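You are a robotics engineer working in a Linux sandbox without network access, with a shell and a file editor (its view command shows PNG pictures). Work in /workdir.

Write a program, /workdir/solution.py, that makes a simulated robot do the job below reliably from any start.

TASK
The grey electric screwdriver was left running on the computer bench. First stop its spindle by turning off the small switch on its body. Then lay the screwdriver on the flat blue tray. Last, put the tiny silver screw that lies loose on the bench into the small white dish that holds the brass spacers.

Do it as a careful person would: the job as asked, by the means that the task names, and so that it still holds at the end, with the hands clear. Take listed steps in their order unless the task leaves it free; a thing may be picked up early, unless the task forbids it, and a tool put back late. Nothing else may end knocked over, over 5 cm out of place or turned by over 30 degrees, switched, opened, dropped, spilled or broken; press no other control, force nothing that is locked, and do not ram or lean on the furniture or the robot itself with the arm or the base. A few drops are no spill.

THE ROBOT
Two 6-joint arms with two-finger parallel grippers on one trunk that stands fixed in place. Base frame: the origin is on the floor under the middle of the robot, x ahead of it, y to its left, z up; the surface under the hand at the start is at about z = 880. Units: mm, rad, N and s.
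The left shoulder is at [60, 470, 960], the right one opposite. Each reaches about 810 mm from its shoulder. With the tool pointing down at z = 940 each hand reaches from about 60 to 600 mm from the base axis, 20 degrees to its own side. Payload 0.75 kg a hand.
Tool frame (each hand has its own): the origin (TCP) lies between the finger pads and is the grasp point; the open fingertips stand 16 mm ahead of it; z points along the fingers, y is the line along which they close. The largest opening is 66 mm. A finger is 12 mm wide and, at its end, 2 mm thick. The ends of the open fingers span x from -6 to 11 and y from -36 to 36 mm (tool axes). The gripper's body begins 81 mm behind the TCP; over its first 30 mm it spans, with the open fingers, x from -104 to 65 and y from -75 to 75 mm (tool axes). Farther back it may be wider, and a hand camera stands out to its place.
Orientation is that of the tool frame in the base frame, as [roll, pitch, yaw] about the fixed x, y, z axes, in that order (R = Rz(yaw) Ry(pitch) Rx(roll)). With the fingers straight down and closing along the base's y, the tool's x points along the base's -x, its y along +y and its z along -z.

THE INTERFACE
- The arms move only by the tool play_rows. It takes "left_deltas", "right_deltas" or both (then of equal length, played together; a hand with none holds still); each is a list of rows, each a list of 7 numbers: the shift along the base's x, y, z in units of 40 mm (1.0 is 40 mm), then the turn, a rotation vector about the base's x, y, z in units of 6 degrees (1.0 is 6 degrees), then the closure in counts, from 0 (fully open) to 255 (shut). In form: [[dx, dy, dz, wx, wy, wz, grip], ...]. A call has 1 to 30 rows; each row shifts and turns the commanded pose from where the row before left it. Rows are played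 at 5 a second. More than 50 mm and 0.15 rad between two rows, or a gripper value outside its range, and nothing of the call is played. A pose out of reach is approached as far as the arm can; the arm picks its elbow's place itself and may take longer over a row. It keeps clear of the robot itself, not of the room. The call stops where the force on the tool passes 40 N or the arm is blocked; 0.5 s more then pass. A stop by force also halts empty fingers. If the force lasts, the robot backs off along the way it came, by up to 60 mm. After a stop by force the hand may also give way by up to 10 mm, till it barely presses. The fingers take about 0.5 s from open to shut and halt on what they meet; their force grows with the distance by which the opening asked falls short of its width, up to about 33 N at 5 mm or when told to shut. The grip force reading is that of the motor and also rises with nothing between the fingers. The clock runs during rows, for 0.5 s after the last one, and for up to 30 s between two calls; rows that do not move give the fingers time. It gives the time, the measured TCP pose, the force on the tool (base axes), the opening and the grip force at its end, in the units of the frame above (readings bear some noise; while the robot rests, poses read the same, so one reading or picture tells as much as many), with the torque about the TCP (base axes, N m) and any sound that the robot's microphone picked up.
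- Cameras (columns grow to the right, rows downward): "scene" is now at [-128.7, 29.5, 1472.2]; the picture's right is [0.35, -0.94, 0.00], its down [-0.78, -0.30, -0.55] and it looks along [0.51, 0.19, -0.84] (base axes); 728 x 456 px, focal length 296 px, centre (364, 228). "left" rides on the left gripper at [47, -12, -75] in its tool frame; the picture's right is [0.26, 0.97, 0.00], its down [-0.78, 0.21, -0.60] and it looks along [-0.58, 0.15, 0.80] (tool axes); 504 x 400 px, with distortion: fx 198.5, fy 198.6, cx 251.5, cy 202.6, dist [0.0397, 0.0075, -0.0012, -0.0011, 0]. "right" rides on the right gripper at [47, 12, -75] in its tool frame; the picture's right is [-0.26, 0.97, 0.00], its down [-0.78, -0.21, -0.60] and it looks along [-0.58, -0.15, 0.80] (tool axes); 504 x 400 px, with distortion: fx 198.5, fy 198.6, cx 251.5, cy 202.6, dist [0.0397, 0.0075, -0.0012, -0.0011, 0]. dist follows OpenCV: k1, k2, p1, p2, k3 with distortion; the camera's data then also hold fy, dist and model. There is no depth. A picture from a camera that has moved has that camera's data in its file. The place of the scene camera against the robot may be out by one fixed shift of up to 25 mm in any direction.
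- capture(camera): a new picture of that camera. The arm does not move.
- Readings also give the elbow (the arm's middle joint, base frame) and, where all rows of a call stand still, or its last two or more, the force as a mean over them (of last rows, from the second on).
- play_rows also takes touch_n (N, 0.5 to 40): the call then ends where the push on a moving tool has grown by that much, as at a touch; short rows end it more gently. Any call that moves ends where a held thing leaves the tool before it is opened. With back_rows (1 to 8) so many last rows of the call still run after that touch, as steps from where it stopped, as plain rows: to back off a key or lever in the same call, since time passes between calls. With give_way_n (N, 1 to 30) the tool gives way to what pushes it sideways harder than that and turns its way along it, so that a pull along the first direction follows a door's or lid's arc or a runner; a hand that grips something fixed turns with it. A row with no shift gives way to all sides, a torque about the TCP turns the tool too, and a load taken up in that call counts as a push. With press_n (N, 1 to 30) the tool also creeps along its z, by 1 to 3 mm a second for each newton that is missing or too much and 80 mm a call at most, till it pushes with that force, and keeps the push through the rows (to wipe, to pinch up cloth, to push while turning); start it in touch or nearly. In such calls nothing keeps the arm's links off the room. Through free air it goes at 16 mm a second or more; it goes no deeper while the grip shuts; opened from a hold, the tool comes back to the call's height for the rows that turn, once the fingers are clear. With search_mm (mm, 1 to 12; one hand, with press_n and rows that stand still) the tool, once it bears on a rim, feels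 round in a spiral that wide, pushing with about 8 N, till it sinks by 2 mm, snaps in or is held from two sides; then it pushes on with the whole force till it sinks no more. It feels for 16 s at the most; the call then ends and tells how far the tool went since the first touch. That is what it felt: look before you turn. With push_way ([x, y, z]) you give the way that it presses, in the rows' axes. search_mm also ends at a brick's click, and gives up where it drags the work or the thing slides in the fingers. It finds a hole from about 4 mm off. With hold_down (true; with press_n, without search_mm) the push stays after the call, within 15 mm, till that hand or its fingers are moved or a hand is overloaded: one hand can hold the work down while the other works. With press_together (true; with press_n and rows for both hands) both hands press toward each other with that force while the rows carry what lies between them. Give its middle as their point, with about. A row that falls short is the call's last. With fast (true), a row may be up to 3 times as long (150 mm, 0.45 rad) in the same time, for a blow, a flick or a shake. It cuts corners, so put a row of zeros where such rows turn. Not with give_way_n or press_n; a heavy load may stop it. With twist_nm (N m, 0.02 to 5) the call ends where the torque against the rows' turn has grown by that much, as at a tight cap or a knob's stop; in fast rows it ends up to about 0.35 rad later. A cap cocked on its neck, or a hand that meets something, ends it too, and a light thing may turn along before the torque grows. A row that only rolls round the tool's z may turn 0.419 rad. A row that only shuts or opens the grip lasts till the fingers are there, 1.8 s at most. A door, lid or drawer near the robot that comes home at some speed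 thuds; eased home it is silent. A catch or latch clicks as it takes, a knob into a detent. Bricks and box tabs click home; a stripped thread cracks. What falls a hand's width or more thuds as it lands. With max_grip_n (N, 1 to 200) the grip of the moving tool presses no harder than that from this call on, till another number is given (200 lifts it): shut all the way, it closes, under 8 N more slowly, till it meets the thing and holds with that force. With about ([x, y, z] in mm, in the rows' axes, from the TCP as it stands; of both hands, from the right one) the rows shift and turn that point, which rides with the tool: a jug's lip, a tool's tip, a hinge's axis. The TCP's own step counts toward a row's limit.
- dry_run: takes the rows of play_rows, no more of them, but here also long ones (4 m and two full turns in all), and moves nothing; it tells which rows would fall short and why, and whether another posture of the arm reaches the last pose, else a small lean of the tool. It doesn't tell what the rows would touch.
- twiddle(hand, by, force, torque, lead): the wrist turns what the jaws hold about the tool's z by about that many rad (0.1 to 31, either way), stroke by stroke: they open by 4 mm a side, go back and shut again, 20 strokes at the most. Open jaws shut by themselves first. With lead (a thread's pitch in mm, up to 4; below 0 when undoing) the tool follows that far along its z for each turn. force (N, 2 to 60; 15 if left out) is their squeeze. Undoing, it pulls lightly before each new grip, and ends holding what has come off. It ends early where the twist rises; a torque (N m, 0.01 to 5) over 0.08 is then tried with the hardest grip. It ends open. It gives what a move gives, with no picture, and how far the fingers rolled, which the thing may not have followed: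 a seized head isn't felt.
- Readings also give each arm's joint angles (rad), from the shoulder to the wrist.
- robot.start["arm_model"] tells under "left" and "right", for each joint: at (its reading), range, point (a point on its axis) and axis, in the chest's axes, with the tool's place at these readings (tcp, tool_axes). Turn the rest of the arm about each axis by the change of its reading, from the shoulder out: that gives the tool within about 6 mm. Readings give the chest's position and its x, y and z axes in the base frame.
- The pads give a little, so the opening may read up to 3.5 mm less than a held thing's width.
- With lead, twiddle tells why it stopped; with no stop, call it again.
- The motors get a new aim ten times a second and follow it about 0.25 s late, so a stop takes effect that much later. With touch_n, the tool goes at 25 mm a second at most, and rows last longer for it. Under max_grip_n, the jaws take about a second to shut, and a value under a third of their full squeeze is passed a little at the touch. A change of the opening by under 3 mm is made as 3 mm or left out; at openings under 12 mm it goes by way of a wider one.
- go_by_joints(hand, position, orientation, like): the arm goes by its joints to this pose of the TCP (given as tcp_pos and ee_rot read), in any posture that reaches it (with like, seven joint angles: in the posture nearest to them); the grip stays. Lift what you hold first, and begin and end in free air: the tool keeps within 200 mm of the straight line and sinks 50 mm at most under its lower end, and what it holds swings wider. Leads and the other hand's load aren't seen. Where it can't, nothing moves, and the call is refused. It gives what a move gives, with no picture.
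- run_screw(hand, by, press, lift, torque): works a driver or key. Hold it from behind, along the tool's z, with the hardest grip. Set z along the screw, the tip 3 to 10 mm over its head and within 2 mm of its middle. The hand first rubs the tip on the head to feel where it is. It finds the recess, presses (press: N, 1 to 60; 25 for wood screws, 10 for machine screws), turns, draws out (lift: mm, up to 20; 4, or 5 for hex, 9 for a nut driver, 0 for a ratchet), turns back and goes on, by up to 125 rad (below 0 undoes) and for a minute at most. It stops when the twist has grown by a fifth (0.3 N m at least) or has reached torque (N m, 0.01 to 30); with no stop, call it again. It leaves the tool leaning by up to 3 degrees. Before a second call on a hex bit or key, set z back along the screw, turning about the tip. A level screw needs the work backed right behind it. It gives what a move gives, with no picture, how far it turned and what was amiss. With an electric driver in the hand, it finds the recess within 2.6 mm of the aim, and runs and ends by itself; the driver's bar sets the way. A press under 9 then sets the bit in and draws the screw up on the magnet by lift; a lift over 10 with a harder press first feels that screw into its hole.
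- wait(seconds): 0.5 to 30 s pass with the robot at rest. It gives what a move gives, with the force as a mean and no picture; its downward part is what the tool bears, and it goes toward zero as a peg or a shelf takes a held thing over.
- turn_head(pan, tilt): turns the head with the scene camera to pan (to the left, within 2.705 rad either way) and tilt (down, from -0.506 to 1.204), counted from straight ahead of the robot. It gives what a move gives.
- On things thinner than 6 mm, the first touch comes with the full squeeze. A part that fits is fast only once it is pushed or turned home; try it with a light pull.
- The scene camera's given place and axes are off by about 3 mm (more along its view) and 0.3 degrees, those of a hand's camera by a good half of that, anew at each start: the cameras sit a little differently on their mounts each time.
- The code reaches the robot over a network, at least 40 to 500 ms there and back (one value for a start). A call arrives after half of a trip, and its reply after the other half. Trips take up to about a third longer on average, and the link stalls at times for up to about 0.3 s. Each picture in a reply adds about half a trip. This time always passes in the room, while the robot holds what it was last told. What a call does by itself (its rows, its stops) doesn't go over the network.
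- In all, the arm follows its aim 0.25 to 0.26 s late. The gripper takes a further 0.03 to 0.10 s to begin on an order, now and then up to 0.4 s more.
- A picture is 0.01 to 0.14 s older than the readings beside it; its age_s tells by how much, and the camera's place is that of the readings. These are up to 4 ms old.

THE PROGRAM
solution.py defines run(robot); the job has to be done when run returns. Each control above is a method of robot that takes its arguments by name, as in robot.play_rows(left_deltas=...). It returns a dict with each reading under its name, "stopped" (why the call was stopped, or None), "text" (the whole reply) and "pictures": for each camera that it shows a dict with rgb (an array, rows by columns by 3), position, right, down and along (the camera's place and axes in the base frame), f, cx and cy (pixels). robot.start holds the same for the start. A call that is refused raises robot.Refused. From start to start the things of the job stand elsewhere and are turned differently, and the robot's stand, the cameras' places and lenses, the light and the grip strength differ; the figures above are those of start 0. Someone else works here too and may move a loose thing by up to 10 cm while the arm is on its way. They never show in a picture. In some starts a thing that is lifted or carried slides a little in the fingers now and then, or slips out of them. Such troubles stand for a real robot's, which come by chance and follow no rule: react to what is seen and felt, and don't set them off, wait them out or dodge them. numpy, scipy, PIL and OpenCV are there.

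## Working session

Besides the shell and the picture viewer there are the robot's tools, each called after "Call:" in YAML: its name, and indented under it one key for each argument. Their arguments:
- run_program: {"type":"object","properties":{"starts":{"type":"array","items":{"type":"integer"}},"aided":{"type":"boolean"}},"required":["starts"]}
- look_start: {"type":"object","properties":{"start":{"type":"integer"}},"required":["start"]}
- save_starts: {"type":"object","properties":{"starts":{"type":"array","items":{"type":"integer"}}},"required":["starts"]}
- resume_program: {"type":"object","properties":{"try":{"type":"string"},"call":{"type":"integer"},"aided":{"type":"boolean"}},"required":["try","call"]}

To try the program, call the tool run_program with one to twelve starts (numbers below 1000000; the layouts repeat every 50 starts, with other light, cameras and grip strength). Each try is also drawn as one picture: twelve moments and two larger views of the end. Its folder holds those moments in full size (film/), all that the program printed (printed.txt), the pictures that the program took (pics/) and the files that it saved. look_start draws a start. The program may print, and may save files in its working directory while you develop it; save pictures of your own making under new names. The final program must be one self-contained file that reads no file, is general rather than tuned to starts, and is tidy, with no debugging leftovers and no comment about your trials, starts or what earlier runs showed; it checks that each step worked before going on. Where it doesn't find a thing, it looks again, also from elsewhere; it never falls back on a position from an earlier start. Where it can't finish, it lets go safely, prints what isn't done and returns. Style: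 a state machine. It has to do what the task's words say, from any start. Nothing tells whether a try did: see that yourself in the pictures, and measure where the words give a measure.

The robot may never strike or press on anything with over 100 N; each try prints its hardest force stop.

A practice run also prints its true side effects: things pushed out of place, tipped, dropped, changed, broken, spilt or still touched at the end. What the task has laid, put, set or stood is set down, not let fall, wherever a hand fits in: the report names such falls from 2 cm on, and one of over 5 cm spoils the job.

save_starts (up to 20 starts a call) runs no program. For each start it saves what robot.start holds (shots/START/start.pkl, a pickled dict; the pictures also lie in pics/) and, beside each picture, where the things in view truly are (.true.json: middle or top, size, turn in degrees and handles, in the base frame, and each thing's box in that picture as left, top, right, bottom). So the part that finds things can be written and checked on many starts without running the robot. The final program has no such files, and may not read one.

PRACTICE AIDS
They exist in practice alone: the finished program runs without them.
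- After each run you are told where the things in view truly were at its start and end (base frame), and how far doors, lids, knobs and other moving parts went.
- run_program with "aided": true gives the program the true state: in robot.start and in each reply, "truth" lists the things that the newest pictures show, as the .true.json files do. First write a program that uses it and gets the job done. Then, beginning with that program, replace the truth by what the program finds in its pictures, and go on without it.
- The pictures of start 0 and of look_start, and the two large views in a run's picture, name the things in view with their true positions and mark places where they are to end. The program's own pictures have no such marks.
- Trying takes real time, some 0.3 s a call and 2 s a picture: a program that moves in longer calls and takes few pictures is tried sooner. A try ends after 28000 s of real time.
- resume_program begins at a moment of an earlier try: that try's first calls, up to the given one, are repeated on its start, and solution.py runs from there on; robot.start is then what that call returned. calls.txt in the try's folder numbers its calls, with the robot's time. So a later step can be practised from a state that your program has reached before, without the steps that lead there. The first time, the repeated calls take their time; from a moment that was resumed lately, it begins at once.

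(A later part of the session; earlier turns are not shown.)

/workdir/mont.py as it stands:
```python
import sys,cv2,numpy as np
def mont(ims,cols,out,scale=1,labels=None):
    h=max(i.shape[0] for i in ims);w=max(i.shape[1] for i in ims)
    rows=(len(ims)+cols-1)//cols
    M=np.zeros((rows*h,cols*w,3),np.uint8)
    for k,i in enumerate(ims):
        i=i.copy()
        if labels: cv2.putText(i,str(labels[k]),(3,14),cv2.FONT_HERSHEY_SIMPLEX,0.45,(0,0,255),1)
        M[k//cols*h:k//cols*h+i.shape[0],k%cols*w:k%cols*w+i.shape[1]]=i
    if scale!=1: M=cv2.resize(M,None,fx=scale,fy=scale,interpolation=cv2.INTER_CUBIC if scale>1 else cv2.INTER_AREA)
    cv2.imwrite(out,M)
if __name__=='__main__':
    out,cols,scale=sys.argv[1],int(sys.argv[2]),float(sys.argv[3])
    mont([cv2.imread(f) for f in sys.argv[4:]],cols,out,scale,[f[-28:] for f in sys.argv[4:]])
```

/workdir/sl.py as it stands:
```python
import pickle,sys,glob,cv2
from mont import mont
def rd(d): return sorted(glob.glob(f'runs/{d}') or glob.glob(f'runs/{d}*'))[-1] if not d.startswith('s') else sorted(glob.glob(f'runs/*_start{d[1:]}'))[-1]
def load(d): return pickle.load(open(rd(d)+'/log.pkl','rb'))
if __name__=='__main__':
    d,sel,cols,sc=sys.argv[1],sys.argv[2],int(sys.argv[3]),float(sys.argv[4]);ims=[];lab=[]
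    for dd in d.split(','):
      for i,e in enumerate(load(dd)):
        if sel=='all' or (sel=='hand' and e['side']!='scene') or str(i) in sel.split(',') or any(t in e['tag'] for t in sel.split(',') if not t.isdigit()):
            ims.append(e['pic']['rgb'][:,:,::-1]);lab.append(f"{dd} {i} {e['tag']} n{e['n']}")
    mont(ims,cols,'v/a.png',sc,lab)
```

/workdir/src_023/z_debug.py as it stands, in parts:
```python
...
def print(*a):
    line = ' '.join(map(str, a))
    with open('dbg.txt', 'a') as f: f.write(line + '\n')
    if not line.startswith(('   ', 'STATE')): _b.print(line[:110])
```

Call:
run_program:
  starts: [39,85,86,83,75,54,55,60,51,62]

```text
start 39: the program ran to its end; ended at 188 s after 168 calls; force stops 0; side effects: none; picture: runs/023_start39/film.png
truly, at the start (base frame, mm): electric screwdriver switch middle [380.0, 196.0, 912.0], turned to 28.0 degrees (shut -28.0, open 28.0); electric screwdriver middle [320.0, 213.0, 893.0], turned 167.0 degrees; repair tray middle [331.0, -95.0, 887.0], turned 175.0 degrees; hex screw middle [305.0, 304.0, 884.0], turned -153.0 degrees; parts dish middle [273.0, 91.0, 887.0], turned -81.0 degrees; laptop service hatch middle [390.0, -392.0, 912.0], turned to -0.0 degrees (shut 0.0, open 110.0); laptop base middle [398.0, -430.0, 895.0], turned -90.0 degrees; brass board spacer middle [275.0, 121.0, 887.0], turned -74.0 degrees; patch cable middle [330.0, 430.0, 883.0]; brass board spacer middle [259.0, 95.0, 887.0], turned -51.0 degrees; brass board spacer middle [290.0, 83.0, 887.0], turned -28.0 degrees; network plug middle [477.0, 370.0, 886.0], turned -90.0 degrees; crimping press lever middle [621.0, 180.0, 1087.0], turned to -0.0 degrees (shut 0.0, open 50.0); brass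 board spacer middle [272.0, 59.0, 887.0], turned -5.0 degrees; cable lug middle [550.0, 320.0, 887.0], turned 90.0 degrees; network plug middle [477.0, 490.0, 886.0], turned -90.0 degrees
truly, at the end (base frame, mm): electric screwdriver switch middle [383.0, -61.0, 916.0], turned to -27.9 degrees (shut -28.0, open 28.0); electric screwdriver middle [320.0, -59.0, 897.0], turned 175.0 degrees; repair tray middle [331.0, -95.0, 887.0], turned 175.0 degrees; hex screw middle [275.0, 106.0, 888.0], turned -112.0 degrees; parts dish middle [272.0, 95.0, 887.0], turned -81.0 degrees; laptop service hatch middle [390.0, -392.0, 912.0], turned to -0.0 degrees (shut 0.0, open 110.0); laptop base middle [398.0, -430.0, 895.0], turned -90.0 degrees; patch cable middle [330.0, 430.0, 883.0]; network plug middle [477.0, 370.0, 886.0], turned -90.0 degrees; network plug middle [477.0, 490.0, 886.0], turned -90.0 degrees; hard disk middle [300.0, 730.0, 965.0], turned -90.0 degrees; hard disk middle [375.0, 730.0, 965.0], turned -90.0 degrees; cable lug middle [550.0, 320.0, 887.0], turned 90.0 degrees; brass board spacer middle [274.0, 124.0, 887.0], turned -74.0 degrees; disk rack middle [338.0, 730.0, 911.0], turned -90.0 degrees; crimping press lever middle [621.0, 180.0, 1087.0], turned to -0.0 degrees (shut 0.0, open 50.0)
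truly, parts that move: electric screwdriver switch turns from -28 (shut) to 28 (open) degrees: 28 at the start, -28 to 28 on the way, -27.9 at the end; laptop service hatch turns from 0 (shut) to 110 (open) degrees: -0 at the start, -0 to -0 on the way, -0 at the end; crimping press lever turns from 0 (shut) to 50 (open) degrees: -0 at the start, -0 to -0 on the way, -0 at the end; air duster switch turns from -28 (shut) to 28 (open) degrees: -28 at the start, -28 to -28 on the way, -28 at the end; cable tester power switch turns from -28 (shut) to 28 (open) degrees: -28 at the start, -28 to -28 on the way, -28 at the end
Done: the screwdriver is off and on the tray, the screw is in the dish.
calls 168 pics 28 clock 187.2

start 85: the program ran to its end; ended at 216 s after 191 calls; force stops 0; side effects: none; picture: runs/023_start85/film.png
truly, at the start (base frame, mm): electric screwdriver switch middle [413.0, 213.0, 912.0], turned to 28.0 degrees (shut -28.0, open 28.0); electric screwdriver middle [410.0, 275.0, 893.0], turned 96.0 degrees; repair tray middle [372.0, -59.0, 887.0], turned 178.0 degrees; hex screw middle [305.0, 274.0, 884.0], turned -95.0 degrees; parts dish middle [325.0, 174.0, 887.0], turned -106.0 degrees; patch cable middle [330.0, 480.0, 883.0]; network plug middle [477.0, 420.0, 886.0], turned -90.0 degrees; laptop service hatch middle [390.0, -342.0, 912.0], turned to -0.0 degrees (shut 0.0, open 110.0); laptop base middle [398.0, -380.0, 895.0], turned -90.0 degrees; crimping press lever middle [621.0, 230.0, 1087.0], turned to -0.0 degrees (shut 0.0, open 50.0); cable lug middle [550.0, 370.0, 887.0], turned 90.0 degrees; brass board spacer middle [339.0, 200.0, 887.0], turned -99.0 degrees; network plug middle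 [477.0, 540.0, 886.0], turned -90.0 degrees; brass board spacer middle [337.0, 160.0, 887.0], turned -53.0 degrees; cable tester power switch middle [634.0, 437.0, 923.0], turned to -28.0 degrees (shut -28.0, open 28.0); crimping press middle [618.0, 230.0, 945.0], turned -90.0 degrees
truly, at the end (base frame, mm): electric screwdriver switch middle [421.0, -29.0, 916.0], turned to -28.0 degrees (shut -28.0, open 28.0); electric screwdriver middle [358.0, -29.0, 897.0], turned 177.0 degrees; repair tray middle [371.0, -56.0, 887.0], turned 178.0 degrees; hex screw middle [329.0, 181.0, 888.0], turned -144.0 degrees; parts dish middle [321.0, 175.0, 887.0], turned -106.0 degrees; laptop service hatch middle [390.0, -342.0, 912.0], turned to -0.0 degrees (shut 0.0, open 110.0); laptop base middle [398.0, -380.0, 895.0], turned -90.0 degrees; patch cable middle [330.0, 480.0, 883.0]; network plug middle [477.0, 420.0, 886.0], turned -90.0 degrees; network plug middle [477.0, 540.0, 886.0], turned -90.0 degrees; brass board spacer middle [336.0, 202.0, 887.0], turned -99.0 degrees; brass board spacer middle [311.0, 185.0, 887.0], turned -76.0 degrees; cable lug middle [550.0, 370.0, 887.0], turned 90.0 degrees; brass board spacer middle [334.0, 161.0, 887.0], turned -53.0 degrees; brass board spacer middle [307.0, 147.0, 887.0], turned -29.0 degrees; crimping press lever middle [621.0, 230.0, 1087.0], turned to -0.0 degrees (shut 0.0, open 50.0)
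truly, parts that move: electric screwdriver switch turns from -28 (shut) to 28 (open) degrees: 28 at the start, -28 to 28 on the way, -28 at the end; laptop service hatch turns from 0 (shut) to 110 (open) degrees: -0 at the start, -0 to -0 on the way, -0 at the end; crimping press lever turns from 0 (shut) to 50 (open) degrees: -0 at the start, -0 to -0 on the way, -0 at the end; cable tester power switch turns from -28 (shut) to 28 (open) degrees: -28 at the start, -28 to -28 on the way, -28 at the end; air duster switch turns from -28 (shut) to 28 (open) degrees: -28 at the start, -28 to -28 on the way, -28 at the end
Done: the screwdriver is off and on the tray, the screw is in the dish.
calls 191 pics 30 clock 216.0

start 86: the program ran to its end; ended at 200 s after 220 calls; force stops 0; side effects: none; picture: runs/023_start86/film.png
truly, at the start (base frame, mm): electric screwdriver middle [440.0, 182.0, 893.0], turned 90.0 degrees; repair tray middle [437.0, -115.0, 887.0], turned -12.0 degrees; hex screw middle [372.0, 200.0, 884.0], turned -154.0 degrees; parts dish middle [289.0, 166.0, 887.0], turned 29.0 degrees; brass board spacer middle [291.0, 184.0, 887.0], turned 82.0 degrees; brass board spacer middle [319.0, 175.0, 887.0], turned 105.0 degrees; brass board spacer middle [289.0, 152.0, 887.0], turned 59.0 degrees; brass board spacer middle [260.0, 158.0, 887.0], turned 36.0 degrees; laptop service hatch middle [390.0, -392.0, 912.0], turned to -0.0 degrees (shut 0.0, open 110.0); laptop base middle [398.0, -430.0, 895.0], turned -90.0 degrees; patch cable middle [330.0, 430.0, 883.0]; network plug middle [477.0, 370.0, 886.0], turned -90.0 degrees; crimping press lever middle [621.0, 180.0, 1087.0], turned to -0.0 degrees (shut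 0.0, open 50.0); cable lug middle [550.0, 320.0, 887.0], turned 90.0 degrees; network plug middle [477.0, 490.0, 886.0], turned -90.0 degrees; cable tester power switch middle [634.0, 387.0, 923.0], turned to -28.0 degrees (shut -28.0, open 28.0)
truly, at the end (base frame, mm): electric screwdriver switch middle [375.0, -122.0, 916.0], turned to -28.0 degrees (shut -28.0, open 28.0); electric screwdriver middle [437.0, -114.0, 897.0], turned 4.0 degrees; repair tray middle [437.0, -115.0, 887.0], turned -12.0 degrees; hex screw middle [273.0, 177.0, 888.0], turned -114.0 degrees; parts dish middle [287.0, 173.0, 887.0], turned 29.0 degrees; laptop service hatch middle [390.0, -392.0, 912.0], turned to -0.0 degrees (shut 0.0, open 110.0); patch cable middle [330.0, 430.0, 883.0]; laptop base middle [398.0, -430.0, 895.0], turned -90.0 degrees; network plug middle [477.0, 370.0, 886.0], turned -90.0 degrees; network plug middle [477.0, 490.0, 886.0], turned -90.0 degrees; brass board spacer middle [288.0, 189.0, 887.0], turned 81.0 degrees; brass board spacer middle [317.0, 180.0, 887.0], turned 104.0 degrees; brass board spacer middle [258.0, 162.0, 887.0], turned 35.0 degrees; brass board spacer middle [287.0, 156.0, 887.0], turned 58.0 degrees; hard disk middle [300.0, 730.0, 965.0], turned -90.0 degrees; hard disk middle [375.0, 730.0, 965.0], turned -90.0 degrees
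truly, parts that move: laptop service hatch turns from 0 (shut) to 110 (open) degrees: -0 at the start, -0 to -0 on the way, -0 at the end; crimping press lever turns from 0 (shut) to 50 (open) degrees: -0 at the start, -0 to -0 on the way, -0 at the end; cable tester power switch turns from -28 (shut) to 28 (open) degrees: -28 at the start, -28 to -28 on the way, -28 at the end; electric screwdriver switch turns from -28 (shut) to 28 (open) degrees: 28 at the start, -28 to 28 on the way, -28 at the end
Done: the screwdriver is off and on the tray, the screw is in the dish.
calls 220 pics 35 clock 199.9

start 83: the program ran to its end; ended at 242 s after 192 calls; force stops 0; side effects: none; picture: runs/023_start83/film.png
truly, at the start (base frame, mm): electric screwdriver middle [418.0, 203.0, 893.0], turned 127.0 degrees; repair tray middle [367.0, -72.0, 887.0], turned -179.0 degrees; hex screw middle [227.0, 208.0, 884.0], turned -29.0 degrees; parts dish middle [261.0, 118.0, 887.0], turned -135.0 degrees; laptop service hatch middle [390.0, -392.0, 912.0], turned to -0.0 degrees (shut 0.0, open 110.0); laptop base middle [398.0, -430.0, 895.0], turned -90.0 degrees; patch cable middle [330.0, 430.0, 883.0]; brass board spacer middle [286.0, 134.0, 887.0], turned -128.0 degrees; brass board spacer middle [256.0, 132.0, 887.0], turned -105.0 degrees; network plug middle [477.0, 370.0, 886.0], turned -90.0 degrees; brass board spacer middle [265.0, 100.0, 887.0], turned -82.0 degrees; crimping press lever middle [621.0, 180.0, 1087.0], turned to -0.0 degrees (shut 0.0, open 50.0); cable lug middle [550.0, 320.0, 887.0], turned 90.0 degrees; network plug middle [477.0, 490.0, 886.0], turned -90.0 degrees; cable tester power switch middle [634.0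, 387.0, 923.0], turned to -28.0 degrees (shut -28.0, open 28.0); audio lead middle [318.0, -814.0, 883.0]
truly, at the end (base frame, mm): electric screwdriver switch middle [296.0, -61.0, 916.0], turned to -28.0 degrees (shut -28.0, open 28.0); electric screwdriver middle [356.0, -43.0, 897.0], turned 13.0 degrees; repair tray middle [365.0, -68.0, 887.0], turned -180.0 degrees; hex screw middle [274.0, 120.0, 888.0], turned -176.0 degrees; parts dish middle [259.0, 119.0, 887.0], turned -135.0 degrees; laptop service hatch middle [390.0, -392.0, 912.0], turned to -0.0 degrees (shut 0.0, open 110.0); patch cable middle [330.0, 430.0, 883.0]; laptop base middle [398.0, -430.0, 895.0], turned -90.0 degrees; network plug middle [477.0, 370.0, 886.0], turned -90.0 degrees; network plug middle [477.0, 490.0, 886.0], turned -90.0 degrees; hard disk middle [300.0, 730.0, 965.0], turned -90.0 degrees; hard disk middle [375.0, 730.0, 965.0], turned -90.0 degrees; cable lug middle [550.0, 320.0, 887.0], turned 90.0 degrees; brass board spacer middle [285.0, 135.0, 887.0], turned -127.0 degrees; brass board spacer middle [255.0, 132.0, 887.0], turned -105.0 degrees; disk rack middle [338.0, 730.0, 911.0], turned -90.0 degrees
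truly, parts that move: laptop service hatch turns from 0 (shut) to 110 (open) degrees: -0 at the start, -0 to -0 on the way, -0 at the end; crimping press lever turns from 0 (shut) to 50 (open) degrees: -0 at the start, -0 to -0 on the way, -0 at the end; cable tester power switch turns from -28 (shut) to 28 (open) degrees: -28 at the start, -28 to -28 on the way, -28 at the end; electric screwdriver switch turns from -28 (shut) to 28 (open) degrees: 28 at the start, -28 to 28 on the way, -28 at the end
Trouble: the screwdriver has moved
Done: the screwdriver is off and on the tray, the screw is in the dish.
calls 192 pics 32 clock 241.5

start 75: the program ran to its end; ended at 250 s after 227 calls; force stops 0; side effects: none; picture: runs/023_start75/film.png
truly, at the start (base frame, mm): electric screwdriver switch middle [392.0, 165.0, 912.0], turned to 28.0 degrees (shut -28.0, open 28.0); electric screwdriver middle [406.0, 226.0, 893.0], turned 80.0 degrees; repair tray middle [385.0, -75.0, 887.0], turned 6.0 degrees; hex screw middle [366.0, 370.0, 884.0], turned -12.0 degrees; parts dish middle [245.0, 116.0, 887.0], turned -33.0 degrees; laptop service hatch middle [390.0, -342.0, 912.0], turned to -0.0 degrees (shut 0.0, open 110.0); laptop base middle [398.0, -380.0, 895.0], turned -90.0 degrees; patch cable middle [330.0, 480.0, 883.0]; network plug middle [477.0, 420.0, 886.0], turned -90.0 degrees; crimping press lever middle [621.0, 230.0, 1087.0], turned to -0.0 degrees (shut 0.0, open 50.0); cable lug middle [550.0, 370.0, 887.0], turned 90.0 degrees; network plug middle [477.0, 540.0, 886.0], turned -90.0 degrees; cable tester power switch middle [634.0, 437.0, 923.0], turned to -28.0 degrees (shut -28.0, open 28.0); audio lead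 middle [318.0, -764.0, 883.0]; crimping press middle [618.0, 230.0, 945.0], turned -90.0 degrees; cable tester middle [668.0, 480.0, 904.0], turned -90.0 degrees
truly, at the end (base frame, mm): electric screwdriver middle [368.0, -44.0, 897.0], turned -174.0 degrees; repair tray middle [385.0, -75.0, 887.0], turned 6.0 degrees; hex screw middle [239.0, 121.0, 888.0], turned 2.0 degrees; parts dish middle [245.0, 117.0, 887.0], turned -33.0 degrees; patch cable middle [330.0, 480.0, 883.0]; laptop service hatch middle [390.0, -342.0, 912.0], turned to -0.0 degrees (shut 0.0, open 110.0); laptop base middle [398.0, -380.0, 895.0], turned -90.0 degrees; network plug middle [477.0, 420.0, 886.0], turned -90.0 degrees; network plug middle [477.0, 540.0, 886.0], turned -90.0 degrees; cable lug middle [550.0, 370.0, 887.0], turned 90.0 degrees; crimping press lever middle [621.0, 230.0, 1087.0], turned to -0.0 degrees (shut 0.0, open 50.0); brass board spacer middle [224.0, 138.0, 887.0], turned -26.0 degrees; brass board spacer middle [262.0, 125.0, 887.0], turned 20.0 degrees; brass board spacer middle [232.0, 110.0, 887.0], turned -3.0 degrees; hard disk middle [300.0, 780.0, 965.0], turned -90.0 degrees; brass board spacer middle [268.0, 96.0, 887.0], turned 43.0 degrees
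truly, parts that move: electric screwdriver switch turns from -28 (shut) to 28 (open) degrees: 28 at the start, -28 to 28 on the way, -28 at the end; laptop service hatch turns from 0 (shut) to 110 (open) degrees: -0 at the start, -0 to -0 on the way, -0 at the end; crimping press lever turns from 0 (shut) to 50 (open) degrees: -0 at the start, -0 to -0 on the way, -0 at the end; cable tester power switch turns from -28 (shut) to 28 (open) degrees: -28 at the start, -28 to -28 on the way, -28 at the end
Trouble: the left arm stopped: stopped in row 1 (left hand): the held thing left the tool; the commanded pose 
Trouble: the dish has moved
Done: the screwdriver is off and on the tray, the screw is in the dish.
calls 227 pics 38 clock 249.2

start 54: the program ran to its end; ended at 225 s after 248 calls; force stops 0; side effects: none; picture: runs/023_start54/film.png
truly, at the start (base frame, mm): electric screwdriver switch middle [487.0, 120.0, 912.0], turned to 28.0 degrees (shut -28.0, open 28.0); electric screwdriver middle [490.0, 183.0, 893.0], turned 90.0 degrees; repair tray middle [429.0, -119.0, 887.0], turned 11.0 degrees; hex screw middle [316.0, 264.0, 884.0], turned -50.0 degrees; parts dish middle [397.0, 114.0, 887.0], turned 36.0 degrees; brass board spacer middle [370.0, 103.0, 887.0], turned 43.0 degrees; brass board spacer middle [396.0, 133.0, 887.0], turned 89.0 degrees; brass board spacer middle [399.0, 100.0, 887.0], turned 66.0 degrees; brass board spacer middle [426.0, 127.0, 887.0], turned 112.0 degrees; patch cable middle [380.0, 430.0, 883.0]; crimping press lever middle [671.0, 180.0, 1087.0], turned to -0.0 degrees (shut 0.0, open 50.0); network plug middle [527.0, 370.0, 886.0], turned -90.0 degrees; cable lug middle [600.0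, 320.0, 887.0], turned 90.0 degrees; laptop service hatch middle [440.0, -392.0, 912.0], turned to -0.0 degrees (shut 0.0, open 110.0); air duster switch middle [714.0, -105.0, 1055.0], turned to -28.0 degrees (shut -28.0, open 28.0); network plug middle [527.0, 490.0, 886.0], turned -90.0 degrees
truly, at the end (base frame, mm): electric screwdriver switch middle [377.0, -150.0, 916.0], turned to -28.0 degrees (shut -28.0, open 28.0); electric screwdriver middle [432.0, -120.0, 897.0], turned 26.0 degrees; repair tray middle [429.0, -119.0, 887.0], turned 11.0 degrees; hex screw middle [376.0, 117.0, 888.0], turned -106.0 degrees; parts dish middle [394.0, 115.0, 887.0], turned 36.0 degrees; patch cable middle [380.0, 430.0, 883.0]; laptop service hatch middle [440.0, -392.0, 912.0], turned to -0.0 degrees (shut 0.0, open 110.0); laptop base middle [448.0, -430.0, 895.0], turned -90.0 degrees; network plug middle [527.0, 370.0, 886.0], turned -90.0 degrees; network plug middle [527.0, 490.0, 886.0], turned -90.0 degrees; hard disk middle [350.0, 730.0, 965.0], turned -90.0 degrees; hard disk middle [425.0, 730.0, 965.0], turned -90.0 degrees; brass board spacer middle [394.0, 134.0, 887.0], turned 89.0 degrees; disk rack middle [388.0, 730.0, 911.0], turned -90.0 degrees; brass board spacer middle [423.0, 128.0, 887.0], turned 111.0 degrees; cable lug middle [600.0, 320.0, 887.0], turned 90.0 degrees
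truly, parts that move: electric screwdriver switch turns from -28 (shut) to 28 (open) degrees: 28 at the start, -28 to 28 on the way, -28 at the end; crimping press lever turns from 0 (shut) to 50 (open) degrees: -0 at the start, -0 to -0 on the way, -0 at the end; laptop service hatch turns from 0 (shut) to 110 (open) degrees: -0 at the start, -0 to -0 on the way, -0 at the end; air duster switch turns from -28 (shut) to 28 (open) degrees: -28 at the start, -28 to -28 on the way, -28 at the end; cable tester power switch turns from -28 (shut) to 28 (open) degrees: -28 at the start, -28 to -28 on the way, -28 at the end
Done: the screwdriver is off and on the tray, the screw is in the dish.
calls 248 pics 35 clock 224.6

start 55: the program ran to its end; ended at 279 s after 292 calls; force stops 0; side effects: none; picture: runs/023_start55/film.png
truly, at the start (base frame, mm): electric screwdriver switch middle [370.0, 126.0, 912.0], turned to 28.0 degrees (shut -28.0, open 28.0); electric screwdriver middle [383.0, 187.0, 893.0], turned 81.0 degrees; repair tray middle [400.0, -91.0, 887.0], turned -35.0 degrees; hex screw middle [323.0, 221.0, 884.0], turned -170.0 degrees; parts dish middle [263.0, 237.0, 887.0], turned -87.0 degrees; brass board spacer middle [268.0, 266.0, 887.0], turned -80.0 degrees; patch cable middle [330.0, 430.0, 883.0]; brass board spacer middle [250.0, 243.0, 887.0], turned -57.0 degrees; brass board spacer middle [279.0, 228.0, 887.0], turned -34.0 degrees; laptop service hatch middle [390.0, -392.0, 912.0], turned to -0.0 degrees (shut 0.0, open 110.0); brass board spacer middle [258.0, 206.0, 887.0], turned -11.0 degrees; laptop base middle [398.0, -430.0, 895.0], turned -90.0 degrees; network plug middle [477.0, 370.0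, 886.0], turned -90.0 degrees; network plug middle [477.0, 490.0, 886.0], turned -90.0 degrees; cable lug middle [550.0, 320.0, 887.0], turned 90.0 degrees; crimping press lever middle [621.0, 180.0, 1087.0], turned to -0.0 degrees (shut 0.0, open 50.0)
truly, at the end (base frame, mm): electric screwdriver switch middle [338.0, -75.0, 916.0], turned to -28.0 degrees (shut -28.0, open 28.0); electric screwdriver middle [397.0, -93.0, 897.0], turned -20.0 degrees; repair tray middle [397.0, -98.0, 887.0], turned -35.0 degrees; hex screw middle [269.0, 245.0, 887.0], turned -126.0 degrees; parts dish middle [261.0, 237.0, 887.0], turned -87.0 degrees; patch cable middle [330.0, 430.0, 883.0]; laptop service hatch middle [390.0, -392.0, 912.0], turned to -0.0 degrees (shut 0.0, open 110.0); laptop base middle [398.0, -430.0, 895.0], turned -90.0 degrees; brass board spacer middle [265.0, 265.0, 887.0], turned -80.0 degrees; brass board spacer middle [247.0, 242.0, 887.0], turned -57.0 degrees; brass board spacer middle [276.0, 226.0, 887.0], turned -34.0 degrees; network plug middle [477.0, 370.0, 886.0], turned -90.0 degrees; network plug middle [477.0, 490.0, 886.0], turned -90.0 degrees; brass board spacer middle [256.0, 205.0, 887.0], turned -11.0 degrees; hard disk middle [300.0, 730.0, 965.0], turned -90.0 degrees; hard disk middle [375.0, 730.0, 965.0], turned -90.0 degrees
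truly, parts that move: electric screwdriver switch turns from -28 (shut) to 28 (open) degrees: 28 at the start, -28 to 28 on the way, -28 at the end; laptop service hatch turns from 0 (shut) to 110 (open) degrees: -0 at the start, -0 to -0 on the way, -0 at the end; crimping press lever turns from 0 (shut) to 50 (open) degrees: -0 at the start, -0 to -0 on the way, -0 at the end; air duster switch turns from -28 (shut) to 28 (open) degrees: -28 at the start, -28 to -28 on the way, -28 at the end; cable tester power switch turns from -28 (shut) to 28 (open) degrees: -28 at the start, -28 to -28 on the way, -28 at the end
Trouble: the fingers missed the screw
Trouble: the screw is not where it seemed to be
Done: the screwdriver is off and on the tray, the screw is in the dish.
calls 292 pics 52 clock 278.6

start 60: the program ran to its end; ended at 205 s after 222 calls; force stops 0; side effects: none; picture: runs/023_start60/film.png
truly, at the start (base frame, mm): electric screwdriver middle [415.0, 169.0, 893.0], turned 126.0 degrees; repair tray middle [447.0, -69.0, 887.0], turned 158.0 degrees; hex screw middle [310.0, 259.0, 884.0], turned 27.0 degrees; parts dish middle [276.0, 166.0, 887.0], turned 171.0 degrees; laptop service hatch middle [390.0, -392.0, 912.0], turned to -0.0 degrees (shut 0.0, open 110.0); laptop base middle [398.0, -430.0, 895.0], turned -90.0 degrees; brass board spacer middle [284.0, 178.0, 887.0], turned -159.0 degrees; brass board spacer middle [246.0, 177.0, 887.0], turned -113.0 degrees; brass board spacer middle [304.0, 155.0, 887.0], turned 178.0 degrees; brass board spacer middle [264.0, 152.0, 887.0], turned -136.0 degrees; patch cable middle [330.0, 430.0, 883.0]; network plug middle [477.0, 370.0, 886.0], turned -90.0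 degrees; crimping press lever middle [621.0, 180.0, 1087.0], turned to -0.0 degrees (shut 0.0, open 50.0); cable lug middle [550.0, 320.0, 887.0], turned 90.0 degrees; network plug middle [477.0, 490.0, 886.0], turned -90.0 degrees; cable tester power switch middle [634.0, 387.0, 923.0], turned to -28.0 degrees (shut -28.0, open 28.0)
truly, at the end (base frame, mm): electric screwdriver switch middle [381.0, -75.0, 916.0], turned to -28.0 degrees (shut -28.0, open 28.0); electric screwdriver middle [444.0, -78.0, 897.0], turned -6.0 degrees; repair tray middle [447.0, -69.0, 887.0], turned 158.0 degrees; hex screw middle [285.0, 156.0, 888.0], turned 49.0 degrees; parts dish middle [273.0, 167.0, 887.0], turned 172.0 degrees; laptop service hatch middle [390.0, -392.0, 912.0], turned to -0.0 degrees (shut 0.0, open 110.0); patch cable middle [330.0, 430.0, 883.0]; laptop base middle [398.0, -430.0, 895.0], turned -90.0 degrees; network plug middle [477.0, 370.0, 886.0], turned -90.0 degrees; network plug middle [477.0, 490.0, 886.0], turned -90.0 degrees; brass board spacer middle [282.0, 179.0, 887.0], turned -158.0 degrees; brass board spacer middle [244.0, 178.0, 887.0], turned -112.0 degrees; hard disk middle [300.0, 730.0, 965.0], turned -90.0 degrees; brass board spacer middle [301.0, 157.0, 887.0], turned 179.0 degrees; hard disk middle [375.0, 730.0, 965.0], turned -90.0 degrees; brass board spacer middle [261.0, 154.0, 887.0], turned -135.0 degrees
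truly, parts that move: laptop service hatch turns from 0 (shut) to 110 (open) degrees: -0 at the start, -0 to -0 on the way, -0 at the end; crimping press lever turns from 0 (shut) to 50 (open) degrees: -0 at the start, -0 to -0 on the way, -0 at the end; cable tester power switch turns from -28 (shut) to 28 (open) degrees: -28 at the start, -28 to -28 on the way, -28 at the end; electric screwdriver switch turns from -28 (shut) to 28 (open) degrees: 28 at the start, -28 to 28 on the way, -28 at the end; air duster switch turns from -28 (shut) to 28 (open) degrees: -28 at the start, -28 to -28 on the way, -28 at the end
Done: the screwdriver is off and on the tray, the screw is in the dish.
calls 222 pics 37 clock 204.8

start 51: the program ran to its end; ended at 242 s after 218 calls; force stops 0; side effects: none; picture: runs/023_start51/film.png
truly, at the start (base frame, mm): electric screwdriver switch middle [359.0, 51.0, 912.0], turned to 28.0 degrees (shut -28.0, open 28.0); electric screwdriver middle [376.0, 111.0, 893.0], turned 77.0 degrees; repair tray middle [282.0, -156.0, 887.0], turned 84.0 degrees; hex screw middle [309.0, 273.0, 884.0], turned -61.0 degrees; parts dish middle [244.0, 152.0, 887.0], turned 143.0 degrees; brass board spacer middle [257.0, 158.0, 887.0], turned 173.0 degrees; brass board spacer middle [223.0, 176.0, 887.0], turned -141.0 degrees; brass board spacer middle [263.0, 129.0, 887.0], turned 150.0 degrees; brass board spacer middle [227.0, 146.0, 887.0], turned -164.0 degrees; patch cable middle [330.0, 380.0, 883.0]; network plug middle [477.0, 320.0, 886.0], turned -90.0 degrees; crimping press lever middle [621.0, 130.0, 1087.0], turned to -0.0 degrees (shut 0.0, open 50.0); cable lug middle [550.0, 270.0, 887.0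], turned 90.0 degrees; network plug middle [477.0, 440.0, 886.0], turned -90.0 degrees; air duster switch middle [664.0, -155.0, 1055.0], turned to -28.0 degrees (shut -28.0, open 28.0); crimping press middle [618.0, 130.0, 945.0], turned -90.0 degrees
truly, at the end (base frame, mm): electric screwdriver middle [257.0, -133.0, 897.0], turned -82.0 degrees; repair tray middle [277.0, -153.0, 887.0], turned 84.0 degrees; hex screw middle [236.0, 166.0, 888.0], turned -150.0 degrees; parts dish middle [239.0, 153.0, 887.0], turned 143.0 degrees; laptop service hatch middle [390.0, -442.0, 912.0], turned to -0.0 degrees (shut 0.0, open 110.0); patch cable middle [330.0, 380.0, 883.0]; laptop base middle [398.0, -480.0, 895.0], turned -90.0 degrees; hard disk middle [300.0, 680.0, 965.0], turned -90.0 degrees; network plug middle [477.0, 440.0, 886.0], turned -90.0 degrees; hard disk middle [375.0, 680.0, 965.0], turned -90.0 degrees; network plug middle [477.0, 320.0, 886.0], turned -90.0 degrees; brass board spacer middle [219.0, 177.0, 887.0], turned -141.0 degrees; disk rack middle [338.0, 680.0, 911.0], turned -90.0 degrees; brass board spacer middle [253.0, 160.0, 887.0], turned 173.0 degrees; brass board spacer middle [222.0, 147.0, 887.0], turned -165.0 degrees; brass board spacer middle [259.0, 131.0, 887.0], turned 150.0 degrees
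truly, parts that move: electric screwdriver switch turns from -28 (shut) to 28 (open) degrees: 28 at the start, -28 to 28 on the way, -28 at the end; crimping press lever turns from 0 (shut) to 50 (open) degrees: -0 at the start, -0 to -0 on the way, -0 at the end; air duster switch turns from -28 (shut) to 28 (open) degrees: -28 at the start, -28 to -28 on the way, -28 at the end; laptop service hatch turns from 0 (shut) to 110 (open) degrees: -0 at the start, -0 to -0 on the way, -0 at the end; cable tester power switch turns from -28 (shut) to 28 (open) degrees: -28 at the start, -28 to -28 on the way, -28 at the end
Done: the screwdriver is off and on the tray, the screw is in the dish.
calls 218 pics 35 clock 241.8

start 62: the program ran to its end; ended at 391 s after 392 calls; force stops 0; side effects: none; picture: runs/023_start62/film.png
truly, at the start (base frame, mm): electric screwdriver switch middle [503.0, 78.0, 912.0], turned to 28.0 degrees (shut -28.0, open 28.0); electric screwdriver middle [501.0, 16.0, 893.0], turned -88.0 degrees; repair tray middle [488.0, -250.0, 887.0], turned 153.0 degrees; hex screw middle [355.0, 128.0, 884.0], turned -77.0 degrees; parts dish middle [285.0, -38.0, 887.0], turned -175.0 degrees; brass board spacer middle [276.0, -54.0, 887.0], turned -122.0 degrees; brass board spacer middle [254.0, -35.0, 887.0], turned -99.0 degrees; brass board spacer middle [314.0, -42.0, 887.0], turned -168.0 degrees; brass board spacer middle [290.0, -25.0, 887.0], turned -145.0 degrees; patch cable middle [380.0, 280.0, 883.0]; network plug middle [527.0, 220.0, 886.0], turned -90.0 degrees; cable lug middle [600.0, 170.0, 887.0], turned 90.0 degrees; crimping press lever middle [671.0, 30.0, 1087.0], turned to -0.0 degrees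 (shut 0.0, open 50.0); network plug middle [527.0, 340.0, 886.0], turned -90.0 degrees
truly, at the end (base frame, mm): electric screwdriver middle [537.0, -260.0, 904.0], turned -14.0 degrees; repair tray middle [488.0, -250.0, 887.0], turned 153.0 degrees; hex screw middle [312.0, -21.0, 888.0], turned -141.0 degrees; parts dish middle [286.0, -36.0, 887.0], turned -174.0 degrees; hard disk middle [350.0, 580.0, 965.0], turned -90.0 degrees; hard disk middle [425.0, 580.0, 965.0], turned -90.0 degrees; laptop service hatch middle [440.0, -542.0, 912.0], turned to -0.0 degrees (shut 0.0, open 110.0); patch cable middle [380.0, 281.0, 883.0]; disk rack middle [388.0, 580.0, 911.0], turned -90.0 degrees; laptop base middle [448.0, -580.0, 895.0], turned -90.0 degrees; network plug middle [527.0, 340.0, 886.0], turned -90.0 degrees; network plug middle [526.0, 221.0, 886.0], turned -91.0 degrees
truly, parts that move: electric screwdriver switch turns from -28 (shut) to 28 (open) degrees: 28 at the start, -28 to 28 on the way, -28 at the end; crimping press lever turns from 0 (shut) to 50 (open) degrees: -0 at the start, -0 to -0 on the way, -0 at the end; laptop service hatch turns from 0 (shut) to 110 (open) degrees: -0 at the start, -0 to -0 on the way, -0 at the end; disk copier power switch turns from -28 (shut) to 28 (open) degrees: -28 at the start, -28 to -28 on the way, -28 at the end; disk copier erase key slides from 0 (shut) to 3 (open) mm: -0 at the start, -0 to -0 on the way, -0 at the end; cable tester power switch turns from -28 (shut) to 28 (open) degrees: -28 at the start, -28 to -28 on the way, -28 at the end
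Trouble: the left arm stopped: stopped in row 1 (left hand): the held thing left the tool; the commanded pose 
Trouble: the right arm stopped: stopped in row 1 (right hand): the held thing left the tool; the commanded pos
Done: the screwdriver is off and on the tray, the screw is in the dish.
calls 392 pics 56 clock 390.4
```

```bash
cd /workdir && cut -c1-130 runs/023_start62/dbg.txt | sed -n '1,/STATE seek_screw/p' | grep -v -e " air" -e identify -e "  fit" -e unmoved -e "STATE go_on" -e "STATE survey" | tail -42; ls runs/023_start62/film | tr '\n' ' '; python3 - <<'E'
from sl import load
L=load('023_start62')
print([(i,e['tag'][:14]) for i,e in enumerate(L) if i>36])
E
```

```text
   held [1.1 2.2 6.3] [0.1 0.9 0.2] 0.67 lean 0.64
STATE show_switch 95.7
   show 0.7 [420. 180. 933.] 60
   stopped stopped in row 1 (left hand): the held thing left the tool; the commanded pose is now the  call 98
Trouble: the left arm stopped: stopped in row 1 (left hand): the held thing left the tool; the commanded pose is now the measured 
STATE recover 97.4
STATE take_driver 104.6
   pick left 1.2 (-0.0, array([ 0.1, -0. ])) 0.15
   grip 25.5 [-17.4   0.5  15.2] [-6.9 -5.4  0. ] 873
   held [1.  1.1 6.8] [ 0.1  0.8 -0.6] 0.71 lean 0.67
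STATE show_switch 134.0
   show 1.0 [420. 164. 933.] 65
   held [0.7 0.9 0.2] [2.2 0.9 0.1] 0.65 lean 0.56
STATE flip_switch 151.0
   heard click call 162
   sweep -0,-0/-3 1,-1/-1 6,-0/-0 7,-1/2 7,-1/5 8,-1/8 18,2/5 25.5
   held [0.1 0.  1.1] [0.2 0.1 0.1] 0.62 lean -0.36
   held [ 0.  -0.2 -0.3] [ 0.1 -0.3 -0. ] 0.66 lean -0.32
STATE lay_driver 172.7
STATE pass_driver 172.7
   pass 5.1 [336.  96. 893.] 40
   down 13.2/5 12.2/6 11.4/8 9.1/7 8.8/14 [-0.2 -0.9  8.8] 5.2
STATE take_driver 197.7
   pick right 2.7 (-0.0, array([-0.4, -0. ])) 0.15
   grip 25.5 [-19.3  -0.   10.2] [-14.7   0.7   0. ] 885
   stopped stopped in row 1 (right hand): the held thing left the tool; the commanded pose is now the call 223
Trouble: the right arm stopped: stopped in row 1 (right hand): the held thing left the tool; the commanded pose is now the measure
STATE recover 223.3
STATE take_driver 230.8
   pick right 2.9 (-0.0, array([-0.2, -0. ])) 0.3
STATE take_driver 239.3
   pick right 5.3 (-0.0, array([-0.4, -0. ])) 0.3
STATE take_driver 242.9
   pick right 5.5 (-0.0, array([ 0.4, -0. ])) -0.3
   grip 25.5 [-20.7  -0.8  12.5] [-14.7   0.7   0. ] 886
   held [ 1.9 -2.7 -1.6] [-0.1 -4.2  1. ] 0.52 lean 0.01
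STATE lay_driver 271.9
   lay 1.4 [ 481.1 -239.8  897. ] 168 0
   held [1.4 1.4 7.4] [ 1.1 -3.7  0.4] 0.57 lean 0.01
   tray [10.6 -5.5  2.5] 0.78
   down 11.6/10 10.2/11 10.0/14 9.9/15 9.8/17 [0.7 0.7 9.8] 9.3
STATE seek_screw 318.6
00_0s.png 01_26s.png 02_48s.png 03_78s.png 04_105s.png 05_125s.png 06_173s.png 07_206s.png 08_266s.png 09_353s.png 10_377s.png 11_391s.png [(37, 'look_at_held/g'), (38, 'glance/lay_dri'), (39, 'look_at_held/l'), (40, 'survey/run'), (41, 'seek_screw/run'), (42, 'seek_screw/run'), (43, 'seek_screw/run'), (44, 'take_screw/run'), (45, 'take_screw/run'), (46, 'take_screw/run'), (47, 'take_screw/run'), (48, 'take_screw/run'), (49, 'glance/hover_o'), (50, 'hover_over_dis'), (51, 'place_screw/ru'), (52, 'place_screw/ru'), (53, 'glance/hover_o'), (54, 'hover_over_dis'), (55, 'survey/run')]
```

View /workdir/runs/023_start62/film.png

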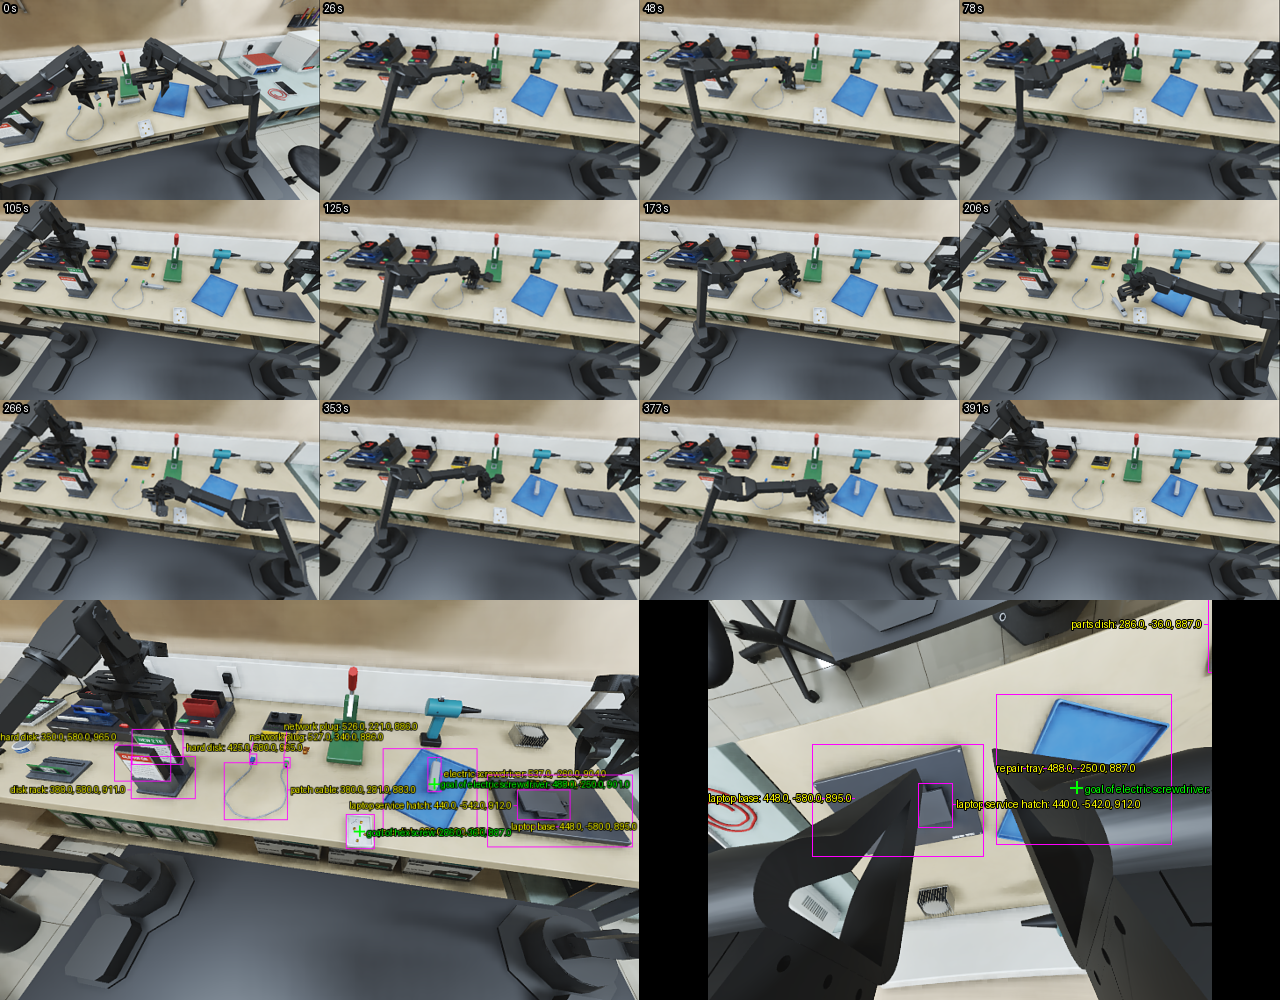

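```bash
cd /workdir && grep identify runs/023_start62/dbg.txt | tail -3 | cut -c1-170; python3 sl.py 023_start62 31,32,33,36,37,39 3 0.9
```

```text
   identify -1.5707963267948966 0.10+0.25 0.36+0.11 0.32+0.59 0.08+0.12 0.27+0.00 0.28+0.04 0.57+0.28 0.75+0.05 0.74+0.13 0.59+0.11 0.71+0.00 0.71+0.04
   identify -1.5707963267948966 0.62+0.05 0.72+0.02 0.72+0.09 0.66+0.03 0.75+0.00 0.73+0.23 0.64+0.03 0.73+0.01 0.73+0.12 0.68+0.02 0.76+0.00 0.74+0.29
   identify -1.5707963267948966 0.74+0.00 0.84+0.00 0.82+0.30 0.74+0.17 0.82+0.09 0.82+0.23 0.75+0.00 0.85+0.00 0.84+0.30 0.75+0.20 0.83+0.12 0.83+0.25
```

View /workdir/v/a.png

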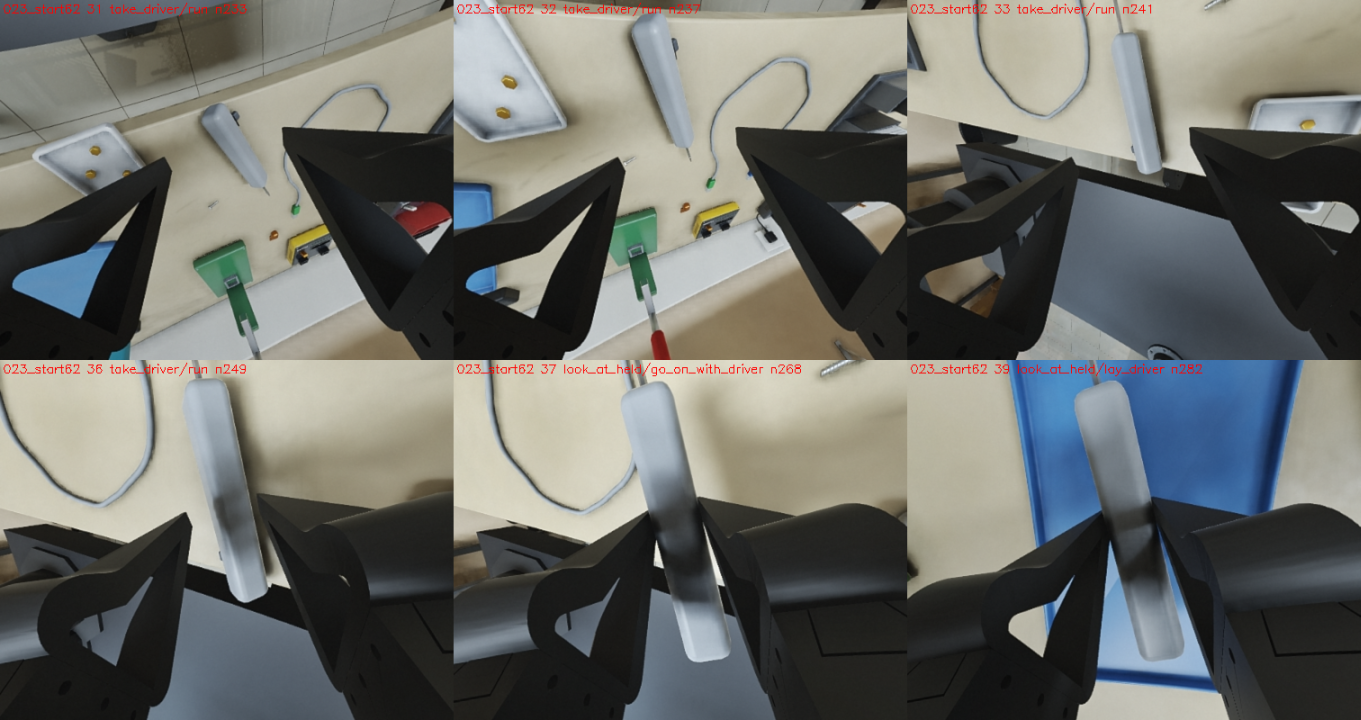

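```bash
cd /workdir && cut -c1-130 runs/023_start55/dbg.txt | sed -n '/STATE seek_screw/,/STATE place_screw/p'; python3 - <<'E'
from sl import load
L=load('023_start55')
print([(i,e['tag'][:10]) for i,e in enumerate(L) if i>20])
E
python3 sl.py 023_start55 24,25,26,27,29,30 3 0.8
```

```text
STATE seek_screw 157.7
   lookout [245. 240.] 0.64 [335.8 219.3]
STATE take_screw 162.1
   see 0.76 [-3.3  6.9] -2
   see 0.67 [-2.5 -1.4] 1
   gap 0.2 [4. 0. 0.] 24
   see 0.73 [-1.6 -1.4] -2
   there 0.907563025210084
   down 3.6/5 2.0/6 0.2/7 -0.2/11 -0.4/17 [-0.2  0.1 -0.3] 4.7
   pinch 6.5 878.9
STATE place_screw 187.3
STATE seek_screw 213.4
   lookout [245. 240.] 0.4 [291.  252.3]
STATE take_screw 216.0
   see 0.49 [-4.9  3.4] -2
   gap 54.9 [2. 0. 0.] 16
   there 1.0
   down 13.6/12 13.3/20 [ 0.5 -0.8 13.5] 6.3
   pinch 0.0 892.4
Trouble: the fingers missed the screw
STATE recover 229.6
STATE survey 231.6
STATE check_dish 236.1
   dish [ 14.1  11.6 -16.4] 0.64
   steel 15.25
STATE seek_screw 244.1
   lookout [335. 240.] 0.33 [282.5 254.2]
   lookout [245. 420.] 0.52 [263.1 274.9]
STATE take_screw 254.1
   see 0.17 [ 41.2 -37.6] -38
Trouble: the screw is not where it seemed to be
STATE recover 259.3
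STATE survey 261.4
STATE check_dish 266.0
   dish [14.3 10.1 -6.1] 0.85
   steel 83.75
STATE survey 273.6
Done: the screwdriver is off and on the tray, the screw is in the dish.
calls 292 pics 52 clock 278.6
[(21, 'survey/run'), (22, 'seek_screw'), (23, 'take_screw'), (24, 'take_screw'), (25, 'take_screw'), (26, 'take_screw'), (27, 'take_screw'), (28, 'glance/hov'), (29, 'hover_over'), (30, 'place_scre'), (31, 'place_scre'), (32, 'glance/hov'), (33, 'hover_over'), (34, 'seek_screw'), (35, 'take_screw'), (36, 'take_screw'), (37, 'take_screw'), (38, 'take_screw'), (39, 'survey/run'), (40, 'glance/hov'), (41, 'hover_over'), (42, 'seek_screw'), (43, 'seek_screw'), (44, 'seek_screw'), (45, 'seek_screw'), (46, 'take_screw'), (47, 'take_screw'), (48, 'survey/run'), (49, 'glance/hov'), (50, 'hover_over'), (51, 'survey/run')]
```

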